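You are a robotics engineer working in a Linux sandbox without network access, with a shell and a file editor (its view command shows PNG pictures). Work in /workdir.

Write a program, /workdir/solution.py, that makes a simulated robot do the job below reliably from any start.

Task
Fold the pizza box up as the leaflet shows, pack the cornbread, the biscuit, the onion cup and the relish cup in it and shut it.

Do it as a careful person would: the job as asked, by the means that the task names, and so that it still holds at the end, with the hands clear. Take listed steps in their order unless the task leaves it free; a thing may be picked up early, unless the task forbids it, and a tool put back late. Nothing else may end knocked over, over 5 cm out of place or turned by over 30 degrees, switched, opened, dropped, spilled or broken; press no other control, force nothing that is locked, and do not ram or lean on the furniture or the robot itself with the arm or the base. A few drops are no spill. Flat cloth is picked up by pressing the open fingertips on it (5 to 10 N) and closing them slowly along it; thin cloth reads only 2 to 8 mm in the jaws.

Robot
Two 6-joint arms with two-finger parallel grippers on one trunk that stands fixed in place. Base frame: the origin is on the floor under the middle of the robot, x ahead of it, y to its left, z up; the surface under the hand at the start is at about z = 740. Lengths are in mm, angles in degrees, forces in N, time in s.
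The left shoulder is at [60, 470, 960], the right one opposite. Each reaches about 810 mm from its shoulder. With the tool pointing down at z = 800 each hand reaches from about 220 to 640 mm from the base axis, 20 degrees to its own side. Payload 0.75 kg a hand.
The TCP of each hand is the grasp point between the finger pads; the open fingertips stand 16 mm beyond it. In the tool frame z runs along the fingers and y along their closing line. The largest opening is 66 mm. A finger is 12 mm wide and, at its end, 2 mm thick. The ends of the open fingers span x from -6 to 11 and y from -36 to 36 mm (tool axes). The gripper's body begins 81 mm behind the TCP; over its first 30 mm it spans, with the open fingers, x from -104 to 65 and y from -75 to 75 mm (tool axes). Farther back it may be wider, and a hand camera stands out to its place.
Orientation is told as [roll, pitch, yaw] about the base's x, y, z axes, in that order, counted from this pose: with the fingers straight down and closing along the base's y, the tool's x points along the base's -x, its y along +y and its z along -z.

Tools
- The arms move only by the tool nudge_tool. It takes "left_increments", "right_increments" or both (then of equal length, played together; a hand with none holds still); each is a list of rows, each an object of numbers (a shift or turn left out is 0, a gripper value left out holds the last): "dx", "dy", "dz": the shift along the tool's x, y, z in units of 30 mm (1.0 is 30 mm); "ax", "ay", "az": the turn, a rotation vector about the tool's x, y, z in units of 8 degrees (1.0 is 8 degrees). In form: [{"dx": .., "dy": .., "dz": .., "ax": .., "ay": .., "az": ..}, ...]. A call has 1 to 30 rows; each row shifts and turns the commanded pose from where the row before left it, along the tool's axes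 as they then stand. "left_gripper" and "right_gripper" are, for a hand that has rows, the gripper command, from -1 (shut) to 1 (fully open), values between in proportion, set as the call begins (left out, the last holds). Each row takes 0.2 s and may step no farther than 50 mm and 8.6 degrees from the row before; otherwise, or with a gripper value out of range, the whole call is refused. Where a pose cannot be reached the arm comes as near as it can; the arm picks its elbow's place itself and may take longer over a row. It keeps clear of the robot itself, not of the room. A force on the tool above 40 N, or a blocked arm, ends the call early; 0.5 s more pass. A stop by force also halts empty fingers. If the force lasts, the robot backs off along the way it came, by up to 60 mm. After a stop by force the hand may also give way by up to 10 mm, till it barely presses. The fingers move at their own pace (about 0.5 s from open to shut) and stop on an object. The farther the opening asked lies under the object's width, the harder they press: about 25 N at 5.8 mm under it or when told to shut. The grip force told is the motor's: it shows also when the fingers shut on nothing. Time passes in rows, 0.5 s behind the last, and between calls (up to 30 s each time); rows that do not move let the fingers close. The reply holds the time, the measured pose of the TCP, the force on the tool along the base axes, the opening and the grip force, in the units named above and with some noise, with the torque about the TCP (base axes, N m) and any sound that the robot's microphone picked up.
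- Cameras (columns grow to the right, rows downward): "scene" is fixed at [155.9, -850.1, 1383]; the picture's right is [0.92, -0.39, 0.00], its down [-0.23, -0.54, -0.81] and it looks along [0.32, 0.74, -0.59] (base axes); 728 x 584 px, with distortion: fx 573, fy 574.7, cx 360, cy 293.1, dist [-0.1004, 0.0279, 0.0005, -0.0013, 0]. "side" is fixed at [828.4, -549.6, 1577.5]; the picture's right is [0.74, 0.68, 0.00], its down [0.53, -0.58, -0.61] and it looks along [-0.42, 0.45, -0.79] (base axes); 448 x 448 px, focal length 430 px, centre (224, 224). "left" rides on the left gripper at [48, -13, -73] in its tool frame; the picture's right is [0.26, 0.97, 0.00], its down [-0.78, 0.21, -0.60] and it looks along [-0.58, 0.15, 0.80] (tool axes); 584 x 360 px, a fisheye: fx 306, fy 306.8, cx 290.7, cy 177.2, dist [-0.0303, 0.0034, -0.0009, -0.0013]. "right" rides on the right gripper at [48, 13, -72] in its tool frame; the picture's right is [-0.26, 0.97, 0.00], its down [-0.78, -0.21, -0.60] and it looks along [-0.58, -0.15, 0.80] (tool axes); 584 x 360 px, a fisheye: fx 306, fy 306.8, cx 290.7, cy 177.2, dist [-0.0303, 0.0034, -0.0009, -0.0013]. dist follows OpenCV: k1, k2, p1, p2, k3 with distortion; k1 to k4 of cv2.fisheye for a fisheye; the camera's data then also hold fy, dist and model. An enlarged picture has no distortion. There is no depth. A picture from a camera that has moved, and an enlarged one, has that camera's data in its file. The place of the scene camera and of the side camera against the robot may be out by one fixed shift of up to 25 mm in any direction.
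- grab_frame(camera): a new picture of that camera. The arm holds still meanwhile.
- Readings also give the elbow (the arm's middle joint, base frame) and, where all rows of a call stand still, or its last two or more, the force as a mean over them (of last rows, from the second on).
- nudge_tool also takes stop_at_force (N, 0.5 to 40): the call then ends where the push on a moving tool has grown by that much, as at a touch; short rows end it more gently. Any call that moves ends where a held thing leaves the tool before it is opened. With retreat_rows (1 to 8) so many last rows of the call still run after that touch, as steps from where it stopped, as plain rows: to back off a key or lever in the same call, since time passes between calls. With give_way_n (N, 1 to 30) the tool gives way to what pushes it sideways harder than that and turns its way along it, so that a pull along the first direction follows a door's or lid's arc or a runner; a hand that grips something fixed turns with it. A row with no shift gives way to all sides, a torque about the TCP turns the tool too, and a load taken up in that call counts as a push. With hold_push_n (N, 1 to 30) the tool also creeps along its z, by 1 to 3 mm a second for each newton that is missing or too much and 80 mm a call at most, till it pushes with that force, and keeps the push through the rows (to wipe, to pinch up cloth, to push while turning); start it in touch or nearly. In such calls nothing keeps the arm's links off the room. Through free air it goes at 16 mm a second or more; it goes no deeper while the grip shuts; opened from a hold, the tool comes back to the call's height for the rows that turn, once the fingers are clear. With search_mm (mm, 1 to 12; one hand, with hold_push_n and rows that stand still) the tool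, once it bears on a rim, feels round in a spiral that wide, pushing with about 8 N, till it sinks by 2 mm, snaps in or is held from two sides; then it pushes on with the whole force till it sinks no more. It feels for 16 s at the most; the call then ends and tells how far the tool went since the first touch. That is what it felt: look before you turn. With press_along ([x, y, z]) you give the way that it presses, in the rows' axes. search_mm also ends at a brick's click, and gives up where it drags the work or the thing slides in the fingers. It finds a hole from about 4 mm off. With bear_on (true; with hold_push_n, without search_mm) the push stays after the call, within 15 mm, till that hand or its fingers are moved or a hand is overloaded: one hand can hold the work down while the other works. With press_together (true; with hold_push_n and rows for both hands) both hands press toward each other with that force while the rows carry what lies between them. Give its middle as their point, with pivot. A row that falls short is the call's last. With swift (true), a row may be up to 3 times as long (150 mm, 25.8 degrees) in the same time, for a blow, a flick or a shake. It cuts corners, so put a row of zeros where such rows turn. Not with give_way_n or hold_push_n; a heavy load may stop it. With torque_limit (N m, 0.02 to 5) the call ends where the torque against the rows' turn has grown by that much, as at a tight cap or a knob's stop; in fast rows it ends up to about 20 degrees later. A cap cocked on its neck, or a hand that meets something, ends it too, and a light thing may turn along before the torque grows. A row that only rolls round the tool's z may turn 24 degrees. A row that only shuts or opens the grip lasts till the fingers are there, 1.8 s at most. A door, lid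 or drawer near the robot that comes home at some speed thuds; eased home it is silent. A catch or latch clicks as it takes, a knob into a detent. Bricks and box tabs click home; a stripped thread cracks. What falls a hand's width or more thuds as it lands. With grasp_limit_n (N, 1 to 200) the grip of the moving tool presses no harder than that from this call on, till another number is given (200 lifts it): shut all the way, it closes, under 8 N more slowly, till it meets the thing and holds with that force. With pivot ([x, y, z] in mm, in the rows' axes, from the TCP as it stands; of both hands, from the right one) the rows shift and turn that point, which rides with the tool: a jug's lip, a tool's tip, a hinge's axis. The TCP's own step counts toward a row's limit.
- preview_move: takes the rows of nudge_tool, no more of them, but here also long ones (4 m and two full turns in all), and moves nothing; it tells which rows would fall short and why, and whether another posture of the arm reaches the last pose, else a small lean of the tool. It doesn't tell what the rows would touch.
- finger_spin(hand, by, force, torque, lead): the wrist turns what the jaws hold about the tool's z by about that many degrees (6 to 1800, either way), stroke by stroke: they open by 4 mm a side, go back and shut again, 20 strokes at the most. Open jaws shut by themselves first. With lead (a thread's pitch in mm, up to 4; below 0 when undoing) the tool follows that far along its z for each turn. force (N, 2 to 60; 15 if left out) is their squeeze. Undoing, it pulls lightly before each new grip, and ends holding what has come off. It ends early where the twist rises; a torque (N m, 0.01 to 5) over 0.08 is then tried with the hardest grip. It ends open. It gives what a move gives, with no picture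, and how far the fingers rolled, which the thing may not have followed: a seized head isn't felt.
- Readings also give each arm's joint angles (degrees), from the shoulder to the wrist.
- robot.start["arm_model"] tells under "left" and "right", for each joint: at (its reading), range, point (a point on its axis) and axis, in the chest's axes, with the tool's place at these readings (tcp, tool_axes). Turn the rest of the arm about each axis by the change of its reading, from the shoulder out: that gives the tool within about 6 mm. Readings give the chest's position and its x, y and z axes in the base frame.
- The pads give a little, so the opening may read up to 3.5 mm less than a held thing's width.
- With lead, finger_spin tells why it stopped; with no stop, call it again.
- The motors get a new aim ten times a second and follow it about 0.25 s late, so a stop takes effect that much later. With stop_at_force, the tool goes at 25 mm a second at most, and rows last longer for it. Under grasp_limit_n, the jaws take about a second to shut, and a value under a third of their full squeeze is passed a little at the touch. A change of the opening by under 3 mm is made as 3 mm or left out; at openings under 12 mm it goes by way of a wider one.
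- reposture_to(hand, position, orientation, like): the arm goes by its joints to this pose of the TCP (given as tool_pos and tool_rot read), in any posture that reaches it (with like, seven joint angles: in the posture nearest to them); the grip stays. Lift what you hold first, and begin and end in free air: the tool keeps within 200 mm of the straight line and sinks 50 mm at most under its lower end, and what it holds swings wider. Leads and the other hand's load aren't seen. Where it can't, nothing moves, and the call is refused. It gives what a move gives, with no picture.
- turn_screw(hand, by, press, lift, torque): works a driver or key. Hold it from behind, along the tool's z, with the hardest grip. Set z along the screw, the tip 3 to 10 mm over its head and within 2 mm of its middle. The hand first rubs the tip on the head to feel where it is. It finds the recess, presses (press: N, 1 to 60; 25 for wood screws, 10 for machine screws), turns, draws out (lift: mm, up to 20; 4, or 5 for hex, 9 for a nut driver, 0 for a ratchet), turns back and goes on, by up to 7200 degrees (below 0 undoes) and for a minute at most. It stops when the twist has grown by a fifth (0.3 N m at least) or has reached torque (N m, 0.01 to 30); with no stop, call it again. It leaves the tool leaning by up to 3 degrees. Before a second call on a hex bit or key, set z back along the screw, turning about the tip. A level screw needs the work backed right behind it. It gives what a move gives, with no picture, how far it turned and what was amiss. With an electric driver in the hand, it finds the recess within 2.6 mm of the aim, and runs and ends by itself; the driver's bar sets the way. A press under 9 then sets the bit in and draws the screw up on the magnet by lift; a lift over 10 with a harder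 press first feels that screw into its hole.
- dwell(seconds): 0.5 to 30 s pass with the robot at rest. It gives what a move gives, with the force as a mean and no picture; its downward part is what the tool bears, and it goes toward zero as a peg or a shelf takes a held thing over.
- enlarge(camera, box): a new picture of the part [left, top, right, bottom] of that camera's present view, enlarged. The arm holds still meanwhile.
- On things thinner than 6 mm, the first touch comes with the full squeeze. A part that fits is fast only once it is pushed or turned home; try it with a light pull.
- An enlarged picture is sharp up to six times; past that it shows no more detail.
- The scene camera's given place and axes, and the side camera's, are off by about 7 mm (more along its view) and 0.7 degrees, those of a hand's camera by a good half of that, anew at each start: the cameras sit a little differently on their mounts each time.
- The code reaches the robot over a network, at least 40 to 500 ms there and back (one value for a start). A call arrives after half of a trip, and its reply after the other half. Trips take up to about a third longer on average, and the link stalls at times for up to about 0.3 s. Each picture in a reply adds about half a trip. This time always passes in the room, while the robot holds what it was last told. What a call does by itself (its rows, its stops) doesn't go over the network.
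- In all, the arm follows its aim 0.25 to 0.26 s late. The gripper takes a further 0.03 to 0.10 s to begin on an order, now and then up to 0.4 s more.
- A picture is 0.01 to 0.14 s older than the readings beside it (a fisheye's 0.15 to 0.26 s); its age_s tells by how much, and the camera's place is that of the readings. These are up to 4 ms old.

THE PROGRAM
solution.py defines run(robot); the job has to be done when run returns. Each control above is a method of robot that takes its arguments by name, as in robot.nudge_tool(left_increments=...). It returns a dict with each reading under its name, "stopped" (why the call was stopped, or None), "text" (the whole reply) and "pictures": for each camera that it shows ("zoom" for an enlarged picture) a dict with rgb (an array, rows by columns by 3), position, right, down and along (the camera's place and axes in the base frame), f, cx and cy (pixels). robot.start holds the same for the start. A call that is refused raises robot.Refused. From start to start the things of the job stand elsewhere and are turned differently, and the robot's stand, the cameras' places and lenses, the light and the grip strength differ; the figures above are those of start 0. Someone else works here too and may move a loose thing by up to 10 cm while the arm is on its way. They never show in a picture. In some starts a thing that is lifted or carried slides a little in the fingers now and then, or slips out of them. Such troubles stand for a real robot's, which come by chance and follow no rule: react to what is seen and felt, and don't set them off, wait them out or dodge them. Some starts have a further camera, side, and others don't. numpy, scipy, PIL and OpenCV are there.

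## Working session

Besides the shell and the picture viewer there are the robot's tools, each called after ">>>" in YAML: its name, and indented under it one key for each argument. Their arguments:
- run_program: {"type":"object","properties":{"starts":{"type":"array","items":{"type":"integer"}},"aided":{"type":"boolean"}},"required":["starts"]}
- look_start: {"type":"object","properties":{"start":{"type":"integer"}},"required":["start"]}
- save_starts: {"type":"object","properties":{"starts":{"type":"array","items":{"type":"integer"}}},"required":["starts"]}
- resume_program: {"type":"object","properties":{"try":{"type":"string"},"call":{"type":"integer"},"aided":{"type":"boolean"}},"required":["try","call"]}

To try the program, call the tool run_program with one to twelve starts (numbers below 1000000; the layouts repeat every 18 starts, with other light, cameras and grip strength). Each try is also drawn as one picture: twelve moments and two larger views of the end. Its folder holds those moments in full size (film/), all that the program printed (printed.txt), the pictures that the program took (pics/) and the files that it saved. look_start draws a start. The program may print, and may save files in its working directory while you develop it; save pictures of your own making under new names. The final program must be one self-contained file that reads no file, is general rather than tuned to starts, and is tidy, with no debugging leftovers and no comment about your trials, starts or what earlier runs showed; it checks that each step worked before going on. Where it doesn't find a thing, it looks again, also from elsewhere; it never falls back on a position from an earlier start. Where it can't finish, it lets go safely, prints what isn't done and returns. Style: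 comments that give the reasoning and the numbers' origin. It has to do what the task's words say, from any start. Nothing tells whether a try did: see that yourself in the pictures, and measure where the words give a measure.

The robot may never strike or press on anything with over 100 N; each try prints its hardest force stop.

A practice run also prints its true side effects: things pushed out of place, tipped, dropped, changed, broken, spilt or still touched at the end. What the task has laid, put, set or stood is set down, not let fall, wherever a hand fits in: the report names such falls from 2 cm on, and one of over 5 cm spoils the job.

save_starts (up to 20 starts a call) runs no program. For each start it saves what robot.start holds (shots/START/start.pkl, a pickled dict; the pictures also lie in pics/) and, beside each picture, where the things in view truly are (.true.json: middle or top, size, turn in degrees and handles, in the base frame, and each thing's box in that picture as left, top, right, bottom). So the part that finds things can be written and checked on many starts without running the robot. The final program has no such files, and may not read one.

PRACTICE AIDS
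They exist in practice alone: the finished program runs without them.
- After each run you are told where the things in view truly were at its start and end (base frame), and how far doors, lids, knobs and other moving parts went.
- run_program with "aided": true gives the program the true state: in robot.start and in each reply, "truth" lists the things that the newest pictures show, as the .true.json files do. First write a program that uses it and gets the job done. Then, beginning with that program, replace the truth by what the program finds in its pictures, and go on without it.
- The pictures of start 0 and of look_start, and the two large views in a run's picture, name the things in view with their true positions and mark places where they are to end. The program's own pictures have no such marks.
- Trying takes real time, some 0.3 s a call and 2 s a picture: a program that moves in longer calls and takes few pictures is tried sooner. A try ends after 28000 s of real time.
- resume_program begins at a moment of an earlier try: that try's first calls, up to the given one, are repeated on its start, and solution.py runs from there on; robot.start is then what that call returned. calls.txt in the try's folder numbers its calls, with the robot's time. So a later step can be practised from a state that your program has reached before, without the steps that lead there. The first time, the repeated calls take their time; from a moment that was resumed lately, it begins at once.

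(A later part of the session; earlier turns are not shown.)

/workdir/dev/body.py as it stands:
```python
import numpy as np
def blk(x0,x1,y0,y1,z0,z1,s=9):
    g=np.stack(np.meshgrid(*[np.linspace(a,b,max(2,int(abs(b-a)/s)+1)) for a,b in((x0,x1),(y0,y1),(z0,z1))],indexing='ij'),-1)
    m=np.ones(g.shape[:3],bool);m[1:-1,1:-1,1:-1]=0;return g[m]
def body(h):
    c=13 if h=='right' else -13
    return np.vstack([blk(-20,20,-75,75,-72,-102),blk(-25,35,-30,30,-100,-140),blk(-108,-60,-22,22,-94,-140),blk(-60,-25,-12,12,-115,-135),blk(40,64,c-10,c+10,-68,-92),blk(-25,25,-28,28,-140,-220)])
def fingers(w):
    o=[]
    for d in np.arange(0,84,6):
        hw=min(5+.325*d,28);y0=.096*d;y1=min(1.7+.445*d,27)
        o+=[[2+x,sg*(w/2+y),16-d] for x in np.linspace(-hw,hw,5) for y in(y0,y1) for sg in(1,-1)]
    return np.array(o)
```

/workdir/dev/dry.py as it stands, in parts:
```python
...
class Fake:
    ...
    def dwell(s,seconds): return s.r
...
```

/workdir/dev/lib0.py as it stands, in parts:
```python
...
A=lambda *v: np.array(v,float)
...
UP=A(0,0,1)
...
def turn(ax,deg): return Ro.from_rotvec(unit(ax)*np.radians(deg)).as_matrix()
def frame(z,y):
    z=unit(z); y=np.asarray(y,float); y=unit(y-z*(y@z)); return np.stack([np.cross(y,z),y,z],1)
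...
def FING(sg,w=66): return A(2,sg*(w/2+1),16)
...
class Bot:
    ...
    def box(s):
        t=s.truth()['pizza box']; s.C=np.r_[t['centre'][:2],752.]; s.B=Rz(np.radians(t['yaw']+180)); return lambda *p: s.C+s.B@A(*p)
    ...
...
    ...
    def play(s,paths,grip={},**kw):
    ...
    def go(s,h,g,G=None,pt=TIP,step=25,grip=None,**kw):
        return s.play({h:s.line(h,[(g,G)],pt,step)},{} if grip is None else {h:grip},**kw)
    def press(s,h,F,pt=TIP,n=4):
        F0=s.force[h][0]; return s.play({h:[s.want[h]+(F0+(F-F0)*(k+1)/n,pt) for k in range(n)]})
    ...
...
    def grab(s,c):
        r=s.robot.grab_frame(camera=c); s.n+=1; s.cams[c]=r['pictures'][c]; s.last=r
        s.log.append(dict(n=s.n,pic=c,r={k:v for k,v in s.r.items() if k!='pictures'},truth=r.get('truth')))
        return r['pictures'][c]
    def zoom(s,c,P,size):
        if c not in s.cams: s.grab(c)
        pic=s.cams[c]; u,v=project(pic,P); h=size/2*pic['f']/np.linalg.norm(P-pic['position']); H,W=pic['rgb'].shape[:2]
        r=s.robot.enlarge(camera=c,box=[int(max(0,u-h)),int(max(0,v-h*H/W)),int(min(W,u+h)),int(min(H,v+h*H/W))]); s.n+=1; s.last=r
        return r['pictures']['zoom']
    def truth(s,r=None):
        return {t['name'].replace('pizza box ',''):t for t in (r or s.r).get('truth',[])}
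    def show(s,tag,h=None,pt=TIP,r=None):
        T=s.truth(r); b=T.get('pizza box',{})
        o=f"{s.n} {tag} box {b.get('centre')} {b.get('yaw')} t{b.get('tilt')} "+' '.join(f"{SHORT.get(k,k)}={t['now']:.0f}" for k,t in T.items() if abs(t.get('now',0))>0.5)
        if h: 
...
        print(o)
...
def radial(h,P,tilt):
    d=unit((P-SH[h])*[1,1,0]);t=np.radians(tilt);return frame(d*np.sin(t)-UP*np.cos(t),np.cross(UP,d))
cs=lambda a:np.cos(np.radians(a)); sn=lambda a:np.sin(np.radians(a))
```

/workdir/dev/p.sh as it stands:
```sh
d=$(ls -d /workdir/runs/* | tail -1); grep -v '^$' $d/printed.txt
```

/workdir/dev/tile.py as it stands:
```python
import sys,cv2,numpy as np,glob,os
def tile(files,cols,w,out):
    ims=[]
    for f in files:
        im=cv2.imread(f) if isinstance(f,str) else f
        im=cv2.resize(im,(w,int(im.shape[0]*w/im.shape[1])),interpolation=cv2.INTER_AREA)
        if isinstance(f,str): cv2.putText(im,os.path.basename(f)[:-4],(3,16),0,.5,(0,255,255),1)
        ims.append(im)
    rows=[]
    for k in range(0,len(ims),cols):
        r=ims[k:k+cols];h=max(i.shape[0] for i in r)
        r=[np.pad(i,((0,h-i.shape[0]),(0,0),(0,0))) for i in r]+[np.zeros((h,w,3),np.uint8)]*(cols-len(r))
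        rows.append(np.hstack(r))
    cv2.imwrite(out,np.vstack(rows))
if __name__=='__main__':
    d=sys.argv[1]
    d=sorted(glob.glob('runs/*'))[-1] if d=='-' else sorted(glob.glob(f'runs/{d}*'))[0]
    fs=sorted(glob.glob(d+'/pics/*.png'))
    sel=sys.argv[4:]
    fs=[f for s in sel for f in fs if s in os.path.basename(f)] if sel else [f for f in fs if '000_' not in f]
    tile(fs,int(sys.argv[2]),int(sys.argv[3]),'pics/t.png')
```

>>> run_program:
  starts: [0]
  aided: true

```text
start 0: the program ran to its end; ended at 81 s after 30 calls; force stops 0; side effects: pz box is still touched; picture: runs/013_start0/film.png
truly, at the start (base frame, mm): pizza box middle [452.0, -150.0, 753.0], turned -179.0 degrees; cornbread middle [334.0, 158.0, 770.0], turned -68.0 degrees; pizza box inside top [452.0, -151.0, 755.0], turned -179.0 degrees; biscuit middle [406.0, 170.0, 769.0], turned 103.0 degrees; onion cup middle [490.0, 164.0, 766.0], turned 91.0 degrees; relish cup middle [569.0, 165.0, 766.0], turned 91.0 degrees; sheet pan middle [435.0, 220.0, 757.0], turned 126.0 degrees; pizza box right side middle [334.0, -151.0, 753.0], turned to 0.0 degrees (shut 90.0, open 0.0); pizza box right front ear middle [333.0, -29.0, 753.0], turned to -0.0 degrees (shut 90.0, open 0.0); black packing board middle [453.0, -171.0, 746.0], turned -89.0 degrees; pizza box front wall middle [451.0, -26.0, 753.0], turned to -0.0 degrees (shut 90.0, open 0.0); pizza box right back ear middle [336.0, -274.0, 753.0], turned to 0.0 degrees (shut 90.0, open 0.0); pizza box inner wall middle [450.0, 33.0, 753.0], turned to 0.0 degrees (shut 90.0, open 0.0); pizza box wall top middle [451.0, 3.0, 753.0], turned to -0.0 degrees (shut 90.0, open 0.0); pizza box back wall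 middle [454.0, -273.0, 753.0], turned to -0.0 degrees (shut 90.0, open 0.0); pizza box left side middle [570.0, -148.0, 753.0], turned to 0.0 degrees (shut 90.0, open 0.0)
truly, at the end (base frame, mm): pizza box middle [420.0, -151.0, 753.0], turned -180.0 degrees; cornbread middle [334.0, 159.0, 770.0], turned -68.0 degrees; pizza box inside top [420.0, -153.0, 755.0], turned -180.0 degrees; biscuit middle [406.0, 170.0, 769.0], turned 103.0 degrees; onion cup middle [490.0, 164.0, 766.0], turned 91.0 degrees; relish cup middle [569.0, 165.0, 766.0], turned 91.0 degrees; pizza box right back ear middle [308.0, -274.0, 769.0], turned to 0.0 degrees (shut 90.0, open 0.0); pizza box right side middle [307.0, -152.0, 769.0], turned to 35.8 degrees (shut 90.0, open 0.0); pizza box front wall middle [420.0, -28.0, 753.0], turned to 0.0 degrees (shut 90.0, open 0.0); black packing board middle [452.0, -171.0, 746.0], turned -89.0 degrees; pizza box left side middle [539.0, -151.0, 754.0], turned to 0.0 degrees (shut 90.0, open 0.0); pizza box wall top middle [420.0, 2.0, 753.0], turned to -0.0 degrees (shut 90.0, open 0.0); pizza box left front ear middle [538.0, -29.0, 754.0], turned to 0.0 degrees (shut 90.0, open 0.0); pizza box back wall middle [421.0, -275.0, 753.0], turned to 0.0 degrees (shut 90.0, open 0.0); pizza box inner wall middle [420.0, 31.0, 753.0], turned to -0.0 degrees (shut 90.0, open 0.0); pizza box right front ear middle [307.0, -29.0, 769.0], turned to 0.0 degrees (shut 90.0, open 0.0)
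truly, parts that move: pizza box right side turns from 90 (shut) to 0 (open) degrees: 0 at the start, 0 to 73.1 on the way, 35.8 at the end; pizza box right front ear turns from 90 (shut) to 0 (open) degrees: -0 at the start, -0 to -0 on the way, 0 at the end; pizza box front wall turns from 90 (shut) to 0 (open) degrees: -0 at the start, -0 to -0 on the way, 0 at the end; pizza box right back ear turns from 90 (shut) to 0 (open) degrees: 0 at the start, 0 to 0 on the way, 0 at the end; pizza box inner wall turns from 90 (shut) to 0 (open) degrees: 0 at the start, 0 to 0 on the way, -0 at the end; pizza box wall top turns from 90 (shut) to 0 (open) degrees: -0 at the start, -0 to -0 on the way, -0 at the end; pizza box back wall turns from 90 (shut) to 0 (open) degrees: -0 at the start, -0 to -0 on the way, 0 at the end; pizza box left side turns from 90 (shut) to 0 (open) degrees: 0 at the start, 0 to 0 on the way, 0 at the end
```

```bash
cd /workdir; sh dev/p.sh; python3 dev/tile.py - 3 450 zoom
```

```text
4 drag box [422.0, -153.0, 753.0] 180.0 t0  | tip [-41.8 -85.    4.2] lag [ 3.3 -4.9  0.2] F [9.  3.4 4.6] o 66.0
7 drag box [421.0, -153.0, 753.0] 180.0 t0  | tip [-45.8 -79.2  76.5] lag [-0.8  0.8 -3.5] F [-0.8 -0.6 -5.2] o 66.0
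14 under box [420.0, -152.0, 753.0] 180.0 t0  | tip [-140.4  -71.    -9.1] lag [-6.4 -1.  -1.1] F [-6.3 -6.4  2.7] o 66.0
15 10 box [420.0, -152.0, 753.0] 180.0 t0 ns=6 | tip [-140.7  -71.2   -3.7] lag [-5.3 -1.2 -3.5] F [ 1.   3.2 -9. ] o 66.0
16 20 box [420.0, -152.0, 753.0] 180.0 t0 ns=13 | tip [-139.7  -71.     3. ] lag [-5.8 -1.  -4.5] F [ -3.1  -0.5 -10.1] o 66.0
17 0 box [421.0, -152.0, 753.0] -180.0 t0  | tip [-139.7  -70.9  -10.1] lag [-4.2 -0.9 -2.1] F [0.  0.7 3.3] o 66.0
18 30 box [421.0, -152.0, 754.0] -180.0 t0 ns=20 | tip [-138.2  -72.2    9.3] lag [-7.1 -2.2 -5.8] F [ -2.7  -2.2 -11.7] o 66.0
19 45 box [421.0, -152.0, 753.0] -180.0 t0 ns=32 | tip [-133.1  -72.4   19.5] lag [-8.3 -2.4 -5.9] F [ -4.1  -2.6 -10.6] o 66.0
21 20 box [421.0, -152.0, 753.0] -180.0 t0 ns=16 | tip [-138.2  -71.6    4.8] lag [-4.3 -1.6 -2.8] F [-0.5  1.2  4. ] o 66.0
22 50 box [421.0, -152.0, 753.0] -180.0 t0 ns=38 | tip [-129.9  -71.5   22.8] lag [-7.8 -1.5 -5.8] F [ -5.6  -1.8 -10.1] o 66.0
23 70 box [421.0, -152.0, 753.0] -180.0 t0 ns=56 | tip [-117.8  -70.9   33.6] lag [-8.5 -0.9 -5. ] F [-6.8 -2.8 -6.7] o 66.0
24 90 box [421.0, -152.0, 753.0] -180.0 t0 ns=73 | tip [-104.1  -69.5   38.5] lag [-9.6  0.5 -5.5] F [-11.9  -6.9   2.3] o 66.0
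26 60 box [421.0, -152.0, 753.0] -180.0 t0 ns=55 | tip [-118.6  -70.6   32.9] lag [-2.5 -0.6 -1.2] F [ 2.2  2.7 -1.7] o 66.0
27 40 box [421.0, -152.0, 753.0] -180.0 t0 ns=38 | tip [-128.1  -71.1   21.5] lag [-1.  -1.1 -0.7] F [2.2 2.3 3.7] o 66.0
28 20 box [421.0, -152.0, 753.0] -180.0 t0 ns=36 | tip [-133.8  -72.1    6.6] lag [ 0.1 -2.1 -1. ] F [1.5 2.  4.1] o 66.0
28 15s box [421.0, -152.0, 753.0] -180.0 t0 ns=36
28 15s box [420.0, -151.0, 753.0] -180.0 t0 ns=36
```

```bash
cd /workdir
cat > dev/e5.py <<'E'
def main(b):
    W=b.box();h='right'
    b.go(h,W(0,-80,80),frame(-UP,A(0,1,0)));b.go(h,W(0,-80,4),step=10);b.press(h,-UP*10);b.go(h,W(-45,-80,4),step=6);b.show('drag',h);b.press(h,0*UP);b.go(h,W(-45,-80,80));b.grab('scene')
    W=b.box();f=FING(-1);y=40
    R=turn(A(0,1,0),0)@frame(A(0,sn(25),-cs(25)),A(-1,0,0))
    b.go(h,W(152,y,60),R,f)
    P=W(-10,60,3)
    b.go('left',P+UP*50,radial('left',P,36),grip=66)
    b.go('left',P+UP*10,step=10);b.go('left',P+UP*4,step=2);b.press('left',-UP*20);W=b.box()
    for F in (5,9,13):
        b.go(h,W(152,y,12),pt=f);b.go(h,W(151,y,3),pt=f,step=3);b.go(h,W(145,y,2),pt=f,step=2);b.press(h,A(-F,0,0),f);b.show(F,h,f)
        if F==5:b.zoom('side',W(145,y,20),200)
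        path=[]
        for a in np.arange(4,41,4):
            u=A(cs(a),0,sn(a));G=turn(A(0,1,0),a*.4)@R
            path.append((W(91.5,y,2)+54*u-G@f,G,-F*u,f))
        b.play({h:path});b.show('lift',h,f);b.zoom('side',W(145,y,20),200)
        ok=b.truth()['left side']['now']>10
        b.press(h,0*UP,f);b.go(h,W(160,y,50),R,pt=f);b.grab('scene');b.grip(h,66,1);b.show('off');W=b.box()
        if ok: break
    b.go(h,W(100,-100,100),pt=f)
    b.press('left',0*UP);b.go('left',P+UP*30)
    f=FING(1);y=-70
    b.go(h,W(-150,y,60),frame(A(sn(20),0,-cs(20)),A(-1,0,0)),f)
    P=W(40,65,3)
    b.go('left',P+UP*30,radial('left',P,36),grip=66)
    b.go('left',P+UP*10,step=10);b.go('left',P+UP*4,step=2);b.press('left',-UP*16);W=b.box()
    b.go(h,W(-150,y,-9),pt=f,step=10);b.go(h,W(-134,y,-8),pt=f,step=5);b.show('under',h,f)
    arc=lambda a:(W(-91.5-44*cs(a)-3*sn(a),y,44*sn(a)-8*max(0,cs(a))),None)
    last=0
    for a in (50,10,105,40,105,40,125,60,145,70,160,80):
        b.play({h:b.line(h,[arc(x) for x in np.linspace(last,a,9)[1:]],f,10)});b.show(a,h,f)
        if last==40 and a==105: b.robot.dwell(seconds=30)
        last=a
E
cat dev/lib0.py dev/e5.py > solution.py; echo; python3 dev/dry.py 2>&1 | tr '\n' ' '
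```

```text
18 {'LIMIT right'} [ 27.  86.   1.  31.  95. -57.] 20 {'LIMIT right'} [ 26.  85.   1.  30.  94. -58.] 28 {'LIMIT right'} [ 27.  87.   1.  31.  96. -57.] 30 {'LIMIT right'} [ 26.  85.   1.  30.  94. -58.] 38 {'LIMIT right'} [ 27.  88.   0.  31.  97. -56.] 40 {'LIMIT right'} [ 26.  85.   1.  30.  94. -58.] dry ok 
```

>>> run_program:
  starts: [0]
  aided: true

```text
start 0: the program ran to its end; ended at 136 s after 66 calls; force stops 0; side effects: pz box is still touched; picture: runs/014_start0/film.png
truly, at the start (base frame, mm): pizza box middle [452.0, -150.0, 753.0], turned -179.0 degrees; cornbread middle [334.0, 158.0, 770.0], turned -68.0 degrees; pizza box inside top [452.0, -151.0, 755.0], turned -179.0 degrees; biscuit middle [406.0, 170.0, 769.0], turned 103.0 degrees; onion cup middle [490.0, 164.0, 766.0], turned 91.0 degrees; relish cup middle [569.0, 165.0, 766.0], turned 91.0 degrees; sheet pan middle [435.0, 220.0, 757.0], turned 126.0 degrees; pizza box right side middle [334.0, -151.0, 753.0], turned to 0.0 degrees (shut 90.0, open 0.0); pizza box right front ear middle [333.0, -29.0, 753.0], turned to -0.0 degrees (shut 90.0, open 0.0); black packing board middle [453.0, -171.0, 746.0], turned -89.0 degrees; pizza box front wall middle [451.0, -26.0, 753.0], turned to -0.0 degrees (shut 90.0, open 0.0); pizza box right back ear middle [336.0, -274.0, 753.0], turned to 0.0 degrees (shut 90.0, open 0.0); pizza box inner wall middle [450.0, 33.0, 753.0], turned to 0.0 degrees (shut 90.0, open 0.0); pizza box wall top middle [451.0, 3.0, 753.0], turned to -0.0 degrees (shut 90.0, open 0.0); pizza box back wall middle [454.0, -273.0, 753.0], turned to -0.0 degrees (shut 90.0, open 0.0); pizza box left side middle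 [570.0, -148.0, 753.0], turned to 0.0 degrees (shut 90.0, open 0.0)
truly, at the end (base frame, mm): pizza box middle [416.0, -159.0, 753.0], turned -180.0 degrees; cornbread middle [334.0, 159.0, 770.0], turned -68.0 degrees; pizza box inside top [416.0, -160.0, 755.0], turned -180.0 degrees; biscuit middle [406.0, 170.0, 769.0], turned 103.0 degrees; onion cup middle [490.0, 164.0, 766.0], turned 91.0 degrees; relish cup middle [569.0, 165.0, 766.0], turned 91.0 degrees; pizza box front wall middle [416.0, -35.0, 754.0], turned to 0.3 degrees (shut 90.0, open 0.0); pizza box right back ear middle [314.0, -281.0, 778.0], turned to -8.4 degrees (shut 90.0, open 0.0); pizza box right side middle [317.0, -159.0, 779.0], turned to 74.5 degrees (shut 90.0, open 0.0); pizza box wall top middle [416.0, -6.0, 754.0], turned to -0.0 degrees (shut 90.0, open 0.0); black packing board middle [453.0, -171.0, 746.0], turned -89.0 degrees; pizza box left front ear middle [534.0, -36.0, 754.0], turned to 0.9 degrees (shut 90.0, open 0.0); pizza box inner wall middle [416.0, 24.0, 754.0], turned to -0.0 degrees (shut 90.0, open 0.0); pizza box left side middle [534.0, -158.0, 753.0], turned to 0.0 degrees (shut 90.0, open 0.0); pizza box back wall middle [416.0, -282.0, 753.0], turned to 0.0 degrees (shut 90.0, open 0.0); pizza box right front ear middle [313.0, -37.0, 778.0], turned to -8.4 degrees (shut 90.0, open 0.0)
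truly, parts that move: pizza box right side turns from 90 (shut) to 0 (open) degrees: 0 at the start, 0 to 143.6 on the way, 74.5 at the end; pizza box right front ear turns from 90 (shut) to 0 (open) degrees: -0 at the start, -15.9 to -0 on the way, -8.4 at the end; pizza box front wall turns from 90 (shut) to 0 (open) degrees: -0 at the start, -0 to 1 on the way, 0.3 at the end; pizza box right back ear turns from 90 (shut) to 0 (open) degrees: 0 at the start, -15.9 to 0 on the way, -8.4 at the end; pizza box inner wall turns from 90 (shut) to 0 (open) degrees: 0 at the start, 0 to 0 on the way, -0 at the end; pizza box wall top turns from 90 (shut) to 0 (open) degrees: -0 at the start, -0 to -0 on the way, -0 at the end; pizza box back wall turns from 90 (shut) to 0 (open) degrees: -0 at the start, -1.2 to -0 on the way, 0 at the end; pizza box left side turns from 90 (shut) to 0 (open) degrees: 0 at the start, 0 to 0 on the way, 0 at the end
```

```bash
cd /workdir; sh dev/p.sh; python3 dev/tile.py - 4 380 zoom
```

```text
4 drag box [421.0, -154.0, 753.0] 180.0 t0  | tip [-41.9 -85.1   4.2] lag [ 3.2 -5.   0.2] F [8.8 2.8 4.9] o 65.9
16 5 box [420.0, -153.0, 753.0] 180.0 t0  | tip [146.3  37.2   7.2] lag [ 1.3 -2.8  5.2] F [5.6 0.2 0.5] o 66.0
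18 lift box [420.0, -153.0, 753.0] 180.0 t0  | tip [120.3  40.9  26.6] lag [-12.6   0.9 -10.1] F [-17.   -7.6   2.9] o 66.0
23 off box [420.0, -153.0, 753.0] 180.0 t0 
27 9 box [418.0, -153.0, 753.0] 180.0 t0  | tip [144.6  36.1   6.4] lag [-0.4 -3.9  4.4] F [7.7 0.8 0.1] o 66.0
28 lift box [418.0, -153.0, 753.0] 180.0 t0  | tip [111.6  42.6  20.4] lag [-21.2   2.6 -16.3] F [-16.5  -8.9   1.8] o 66.0
33 off box [418.0, -153.0, 753.0] 180.0 t0 
37 13 box [415.0, -153.0, 753.0] 179.0 t0  | tip [143.9  35.6   6. ] lag [-1.1 -4.4  4. ] F [13.9  1.6  0. ] o 66.1
38 lift box [408.0, -156.0, 753.0] 178.0 t0  | tip [102.7  42.4  13.4] lag [-30.2   2.4 -23.3] F [-15.2  -8.7   2.3] o 66.0
43 off box [408.0, -156.0, 753.0] 178.0 t0 
53 under box [411.0, -160.0, 753.0] 178.0 t0  | tip [-140.3  -70.   -10.3] lag [-6.3  0.2 -2.3] F [-7.2 -5.   2. ] o 66.0
54 50 box [412.0, -160.0, 755.0] 178.0 t1 fw=1 ns=36 ffe=1 bw=-1 | tip [-130.9  -70.1   24.8] lag [-8.8  0.2 -3.8] F [ -4.2  -1.3 -10.3] o 66.0
55 10 box [412.0, -160.0, 753.0] 178.0 t0 fw=1 ns=15 ffe=1 | tip [-137.9  -71.8   -3.1] lag [-2.7 -1.7 -2.8] F [1.1 0.5 4. ] o 66.0
56 105 box [415.0, -160.0, 753.0] 180.0 t0 fw=1 ns=82 ffe=1 | tip [-92.1 -70.3  37.8] lag [-9.1  0.  -4.7] F [-11.5  -7.6   1.6] o 66.0
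57 40 box [415.0, -160.0, 753.0] 180.0 t0 fw=1 ns=40 ffe=1 | tip [-127.7  -73.3   20.3] lag [-0.7 -3.3 -1.9] F [1.2 1.6 3.7] o 66.0
58 105 box [415.0, -159.0, 753.0] 180.0 t0 fw=1 ns=82 ffe=1 | tip [-92.3 -67.8  40.2] lag [-9.2  2.5 -2.3] F [-11.4  -7.1   3.8] o 66.0
59 40 box [416.0, -159.0, 753.0] 180.0 t0 fw=1 ns=50 ffe=1 | tip [-128.5  -72.3   21.2] lag [-1.5 -2.2 -1. ] F [2.5 1.  3.5] o 66.0
60 125 box [416.0, -159.0, 753.0] 180.0 t0 fw=1 ns=104 ffe=1 | tip [-77.2 -67.9  36.1] lag [-8.4  2.4  0. ] F [-9.  -4.4  5.9] o 66.0
61 60 box [416.0, -159.0, 753.0] -180.0 t0 fw=1 ns=54 ffe=1 | tip [-117.   -68.8   35.9] lag [-0.9  1.2  1.8] F [1.6 0.9 2. ] o 66.0
62 145 box [416.0, -159.0, 753.0] -180.0 t0 nbe=-1 ns=135 ffe=1 nfe=-1 | tip [-63.2 -65.7  25. ] lag [-5.9  4.5 -0.2] F [-9.6 -5.1  8.2] o 66.0
63 70 box [416.0, -159.0, 753.0] -180.0 t0 nbe=-1 ns=68 ffe=1 nfe=-1 | tip [-111.2  -71.4   39. ] lag [-1.8 -1.3  0.4] F [ 5.   5.5 -2.4] o 66.0
64 160 box [416.0, -159.0, 753.0] -180.0 t0 nbe=-16 ns=144 ffe=1 nfe=-16 | tip [-58.  -68.1  22.3] lag [-6.8  2.1  7.3] F [-17.1 -10.   27.9] o 66.0
65 80 box [416.0, -159.0, 753.0] -180.0 t0 nbe=-8 ns=74 ffe=1 nfe=-8 | tip [-104.   -70.9   42.1] lag [-2.  -0.8  0.2] F [ 6.3  5.7 -2.2] o 66.0
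```

```bash
cd /workdir && ls dev runs && cat dev/lib0.py
```

```text
dev:
body.py
cal.pkl
cal.py
cal2.py
cam.py
dry.py
e1.py
e2.py
e3.py
e4.py
e5.py
lib0.py
p.sh
tile.py

runs:
002_start0
003_start0
004_start0
005_start0
005_start1
005_start2
006_start0
007_start0
008_start0
009_start0
010_start0
011_start0
012_start0
013_start0
014_start0
import numpy as np, cv2, pickle
from scipy.spatial.transform import Rotation as Ro
A=lambda *v: np.array(v,float)
R0=np.diag([-1.,1,-1])
UP=A(0,0,1)
def rot(r): return Ro.from_euler('xyz',r,degrees=True).as_matrix()@R0
def unit(v): v=np.asarray(v,float); return v/np.linalg.norm(v)
def turn(ax,deg): return Ro.from_rotvec(unit(ax)*np.radians(deg)).as_matrix()
def frame(z,y):
    z=unit(z); y=np.asarray(y,float); y=unit(y-z*(y@z)); return np.stack([np.cross(y,z),y,z],1)
SH={'left':A(60,470,960),'right':A(60,-470,960)}
L1,L2,L3=305.9,300.,199.7
LO=np.radians([-175,-104+11.2,2-11.2+0,-175,-105,-175]);HI=np.radians([175,70+11.2,178,175,126,175])
def Rz(a): c,s=np.cos(a),np.sin(a); return np.array([[c,-s,0],[s,c,0],[0,0,1]])
def Ry(a): c,s=np.cos(a),np.sin(a); return np.array([[c,0,s],[0,1,0],[-s,0,c]])
def fk(side,q):
    R=Rz(q[0])@Ry(q[1]); p=SH[side]+R[:,2]*L1
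    R=R@Ry(q[2]); p=p+R[:,2]*L2
    R=R@Rz(q[3])@Ry(q[4])@Rz(q[5])
    return p+R[:,2]*L3,R
def ik(side,p,R):
    w=p-R[:,2]*L3-SH[side]; d=np.linalg.norm(w)
    c=(d*d-L1*L1-L2*L2)/(2*L1*L2)
    e=np.arccos(np.clip(c,-1,1))
    a=np.arctan2(w[1],w[0]); s=np.arctan2(np.hypot(w[0],w[1]),w[2])-np.arctan2(L2*np.sin(e),L1+L2*np.cos(e))
    M=(Rz(a)@Ry(s+e)).T@R
    return A(a,s,e,np.arctan2(M[1,2],M[0,2]),np.arccos(np.clip(M[2,2],-1,1)),np.arctan2(M[2,1],-M[2,0]))
def project(pic,P):
    P=np.asarray(P,float); R=np.array([pic['right'],pic['down'],pic['along']],float)
    q=(P-np.asarray(pic['position'],float))@R.T
    z=np.maximum(q[...,2],1e-6); x=q[...,0]/z; y=q[...,1]/z
    d=pic.get('dist')
    if d is not None and pic.get('model')=='fisheye':
        r=np.hypot(q[...,0],q[...,1])+1e-9; t=np.arctan2(r,q[...,2]); t2=t*t
        td=t*(1+t2*(d[0]+t2*(d[1]+t2*(d[2]+t2*d[3])))); x=q[...,0]/r*td; y=q[...,1]/r*td
    elif d is not None:
        r2=x*x+y*y; k=1+r2*(d[0]+r2*(d[1]+r2*d[4]))
        x,y=x*k+2*d[2]*x*y+d[3]*(r2+2*x*x),y*k+d[2]*(r2+2*y*y)+2*d[3]*x*y
    return np.stack([pic['f']*x+pic['cx'],pic.get('fy',pic['f'])*y+pic['cy']],-1)
def sag(side,q,F=None,at=None):
    R=Rz(q[0]);ax=[UP,R[:,1]];pt=[SH[side],SH[side]];R=R@Ry(q[1]);p=SH[side]+R[:,2]*L1;ax.append(R[:,1]);pt.append(p);el=p
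    R=R@Ry(q[2]);p=p+R[:,2]*L2;ax.append(R[:,2]);pt.append(p);R=R@Rz(q[3]);ax.append(R[:,1]);pt.append(p);R=R@Ry(q[4]);ax.append(R[:,2]);pt.append(p);R=R@Rz(q[5])
    ms=[(1,.8,(SH[side]+el)/2),(2,.75,(el+p)/2),(5,.8,p+R@A(-6,0,100))]
    tau=np.array([sum(m*9.81e-3*ax[j]@np.cross(c-pt[j],-UP) for k,m,c in ms if k>=j) for j in range(6)])
    if F is not None: return np.cross(ax,at-np.array(pt))@F/1000/KP
    return np.radians(tau*[0,.12,.17,.5,.5,0])
KP=A(150,265,227,20,45,10)
FRIC=np.radians([.12,.65,.5,.12,.1,.25])
OFF={'left':np.radians([-0.8,0.4,-0.9,2.2,0.7,-1.7]),'right':np.radians([0.4,-0.3,0.3,-0.8,-0.7,-0.8])}
TIP=A(2,0,16)
def FING(sg,w=66): return A(2,sg*(w/2+1),16)
np.set_printoptions(precision=1,suppress=True,linewidth=200)
SHORT={'right side':'ns','left side':'fs','right front ear':'nfe','left front ear':'ffe','right back ear':'nbe','left back ear':'fbe','front wall':'fw','wall top':'wt','inner wall':'iw','back wall':'bw','lid':'lid','right lid wing':'nw','left lid wing':'fwg','lid flap':'lf'}
class Bot:
    def __init__(s,robot,cmd=None):
        s.robot=robot; s.r=robot.start; s.log=[]; s.cams=dict(robot.start.get('pictures',{})); s.n=0
        s.cmd={h:fk(h,s.q(h)-sag(h,s.q(h))) for h in SH}; s.want={h:s.pose(h) for h in SH}; s.lead={h:np.zeros(6) for h in SH}; s.force={h:(np.zeros(3),TIP) for h in SH}
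    def q(s,h): return ik(h,np.array(s.r[h+'_tool_pos']),rot(s.r[h+'_tool_rot']))
    def pose(s,h): return fk(h,s.q(h)+OFF[h])
    def aim(s,h,g,G,F=None,pt=TIP):
        if F is not None: s.force[h]=(F,pt)
        q=ik(h,g,G); dq=q-ik(h,*s.want[h]); s.want[h]=(g,G)
        if q[2]<.15 or q[1]>1.40 or q[4]>2.18 or q[4]<.1 or abs(q[5])>3: print('  LIMIT',h,np.degrees(q))
        s.lead[h]=np.clip(s.lead[h]+dq*4,-FRIC,FRIC)
        return fk(h,q-OFF[h]-sag(h,q)+s.lead[h]+sag(h,q,s.force[h][0],g+G@s.force[h][1]))
    def box(s):
        t=s.truth()['pizza box']; s.C=np.r_[t['centre'][:2],752.]; s.B=Rz(np.radians(t['yaw']+180)); return lambda *p: s.C+s.B@A(*p)
    def tip(s,h,pt=TIP): p,R=s.pose(h); return p+R@pt
    def line(s,h,goals,pt=TIP,step=25,ang=6):
        p,R=s.want[h]; p=p+R@pt; out=[]
        for g,G in goals:
            G=R if G is None else G; g=np.asarray(g,float)
            v=Ro.from_matrix(R.T@G).as_rotvec()
            n=int(max(1,np.ceil(np.linalg.norm(g-p)/step),np.ceil(np.degrees(np.linalg.norm(v))/ang)))
            for k in range(1,n+1):
                Rk=R@Ro.from_rotvec(v*k/n).as_matrix(); out.append((p+(g-p)*k/n-Rk@pt,Rk))
            p,R=g,G
        return out
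    def play(s,paths,grip={},**kw):
        n=max(len(v) for v in paths.values())
        for k0 in range(0,n,30):
            args=dict(kw)
            for h,path in paths.items():
                rows=[]; p,R=s.cmd[h]
                for k in range(k0,min(n,k0+30)):
                    g,G=s.aim(h,*path[min(k,len(path)-1)])
                    d=R.T@(g-p)/30; a=np.degrees(Ro.from_matrix(R.T@G).as_rotvec())/8
                    rows.append(dict(zip(('dx','dy','dz','ax','ay','az'),map(float,np.r_[d,a])))); p,R=g,G
                s.cmd[h]=(p,R); args[h+'_increments']=rows
                if h in grip: args[h+'_gripper']=float(np.clip(grip[h]/33-1,-1,1))
            s.r=s.robot.nudge_tool(**args); s.n+=1
            s.log.append(dict(n=s.n,paths={h:v[k0:k0+30] for h,v in paths.items()},cmd=dict(s.cmd),r={k:v for k,v in s.r.items() if k!='pictures'}))
            ex=[l for l in s.r['text'].split('\n') if not l.startswith(('clock','left_','right_','chest','stop')) and 'allow a turn' not in l]
            if s.r['stopped'] or ex or 'sound' in s.r: print('  !!',s.n,s.r['stopped'],ex,s.r.get('sound'))
            if s.r['stopped'] or any('out of reach' in l for l in ex): raise RuntimeError('stopped')
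        return s.r
    def go(s,h,g,G=None,pt=TIP,step=25,grip=None,**kw):
        return s.play({h:s.line(h,[(g,G)],pt,step)},{} if grip is None else {h:grip},**kw)
    def press(s,h,F,pt=TIP,n=4):
        F0=s.force[h][0]; return s.play({h:[s.want[h]+(F0+(F-F0)*(k+1)/n,pt) for k in range(n)]})
    def dq(s,h): return np.round(np.degrees(s.q(h)+OFF[h]-ik(h,*s.want[h])),2)
    def grip(s,h,w,n=3,**kw): return s.play({h:[s.want[h]]*n},{h:w},**kw)
    def grab(s,c):
        r=s.robot.grab_frame(camera=c); s.n+=1; s.cams[c]=r['pictures'][c]; s.last=r
        s.log.append(dict(n=s.n,pic=c,r={k:v for k,v in s.r.items() if k!='pictures'},truth=r.get('truth')))
        return r['pictures'][c]
    def zoom(s,c,P,size):
        if c not in s.cams: s.grab(c)
        pic=s.cams[c]; u,v=project(pic,P); h=size/2*pic['f']/np.linalg.norm(P-pic['position']); H,W=pic['rgb'].shape[:2]
        r=s.robot.enlarge(camera=c,box=[int(max(0,u-h)),int(max(0,v-h*H/W)),int(min(W,u+h)),int(min(H,v+h*H/W))]); s.n+=1; s.last=r
        return r['pictures']['zoom']
    def truth(s,r=None):
        return {t['name'].replace('pizza box ',''):t for t in (r or s.r).get('truth',[])}
    def show(s,tag,h=None,pt=TIP,r=None):
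        T=s.truth(r); b=T.get('pizza box',{})
        o=f"{s.n} {tag} box {b.get('centre')} {b.get('yaw')} t{b.get('tilt')} "+' '.join(f"{SHORT.get(k,k)}={t['now']:.0f}" for k,t in T.items() if abs(t.get('now',0))>0.5)
        if h: 
            p,R=s.want[h]; o+=f" | tip {(s.tip(h,pt)-s.C)@s.B} lag {s.tip(h,pt)-p-R@pt} F {np.array(s.r[h+'_contact_force'])} o {s.r[h+'_opening']}"
        print(o)
    def end(s):
        pickle.dump(s.log,open('log.pkl','wb')); print('\n'*3000)
def run(robot):
    import traceback
    global BOT
    BOT=b=Bot(robot)
    try: main(b)
    except RuntimeError: b.show('abort'); b.grab('side'); b.grab('scene')
    except Exception: traceback.print_exc(); print(traceback.format_exc())
    b.end()
def radial(h,P,tilt):
    d=unit((P-SH[h])*[1,1,0]);t=np.radians(tilt);return frame(d*np.sin(t)-UP*np.cos(t),np.cross(UP,d))
cs=lambda a:np.cos(np.radians(a)); sn=lambda a:np.sin(np.radians(a))
```

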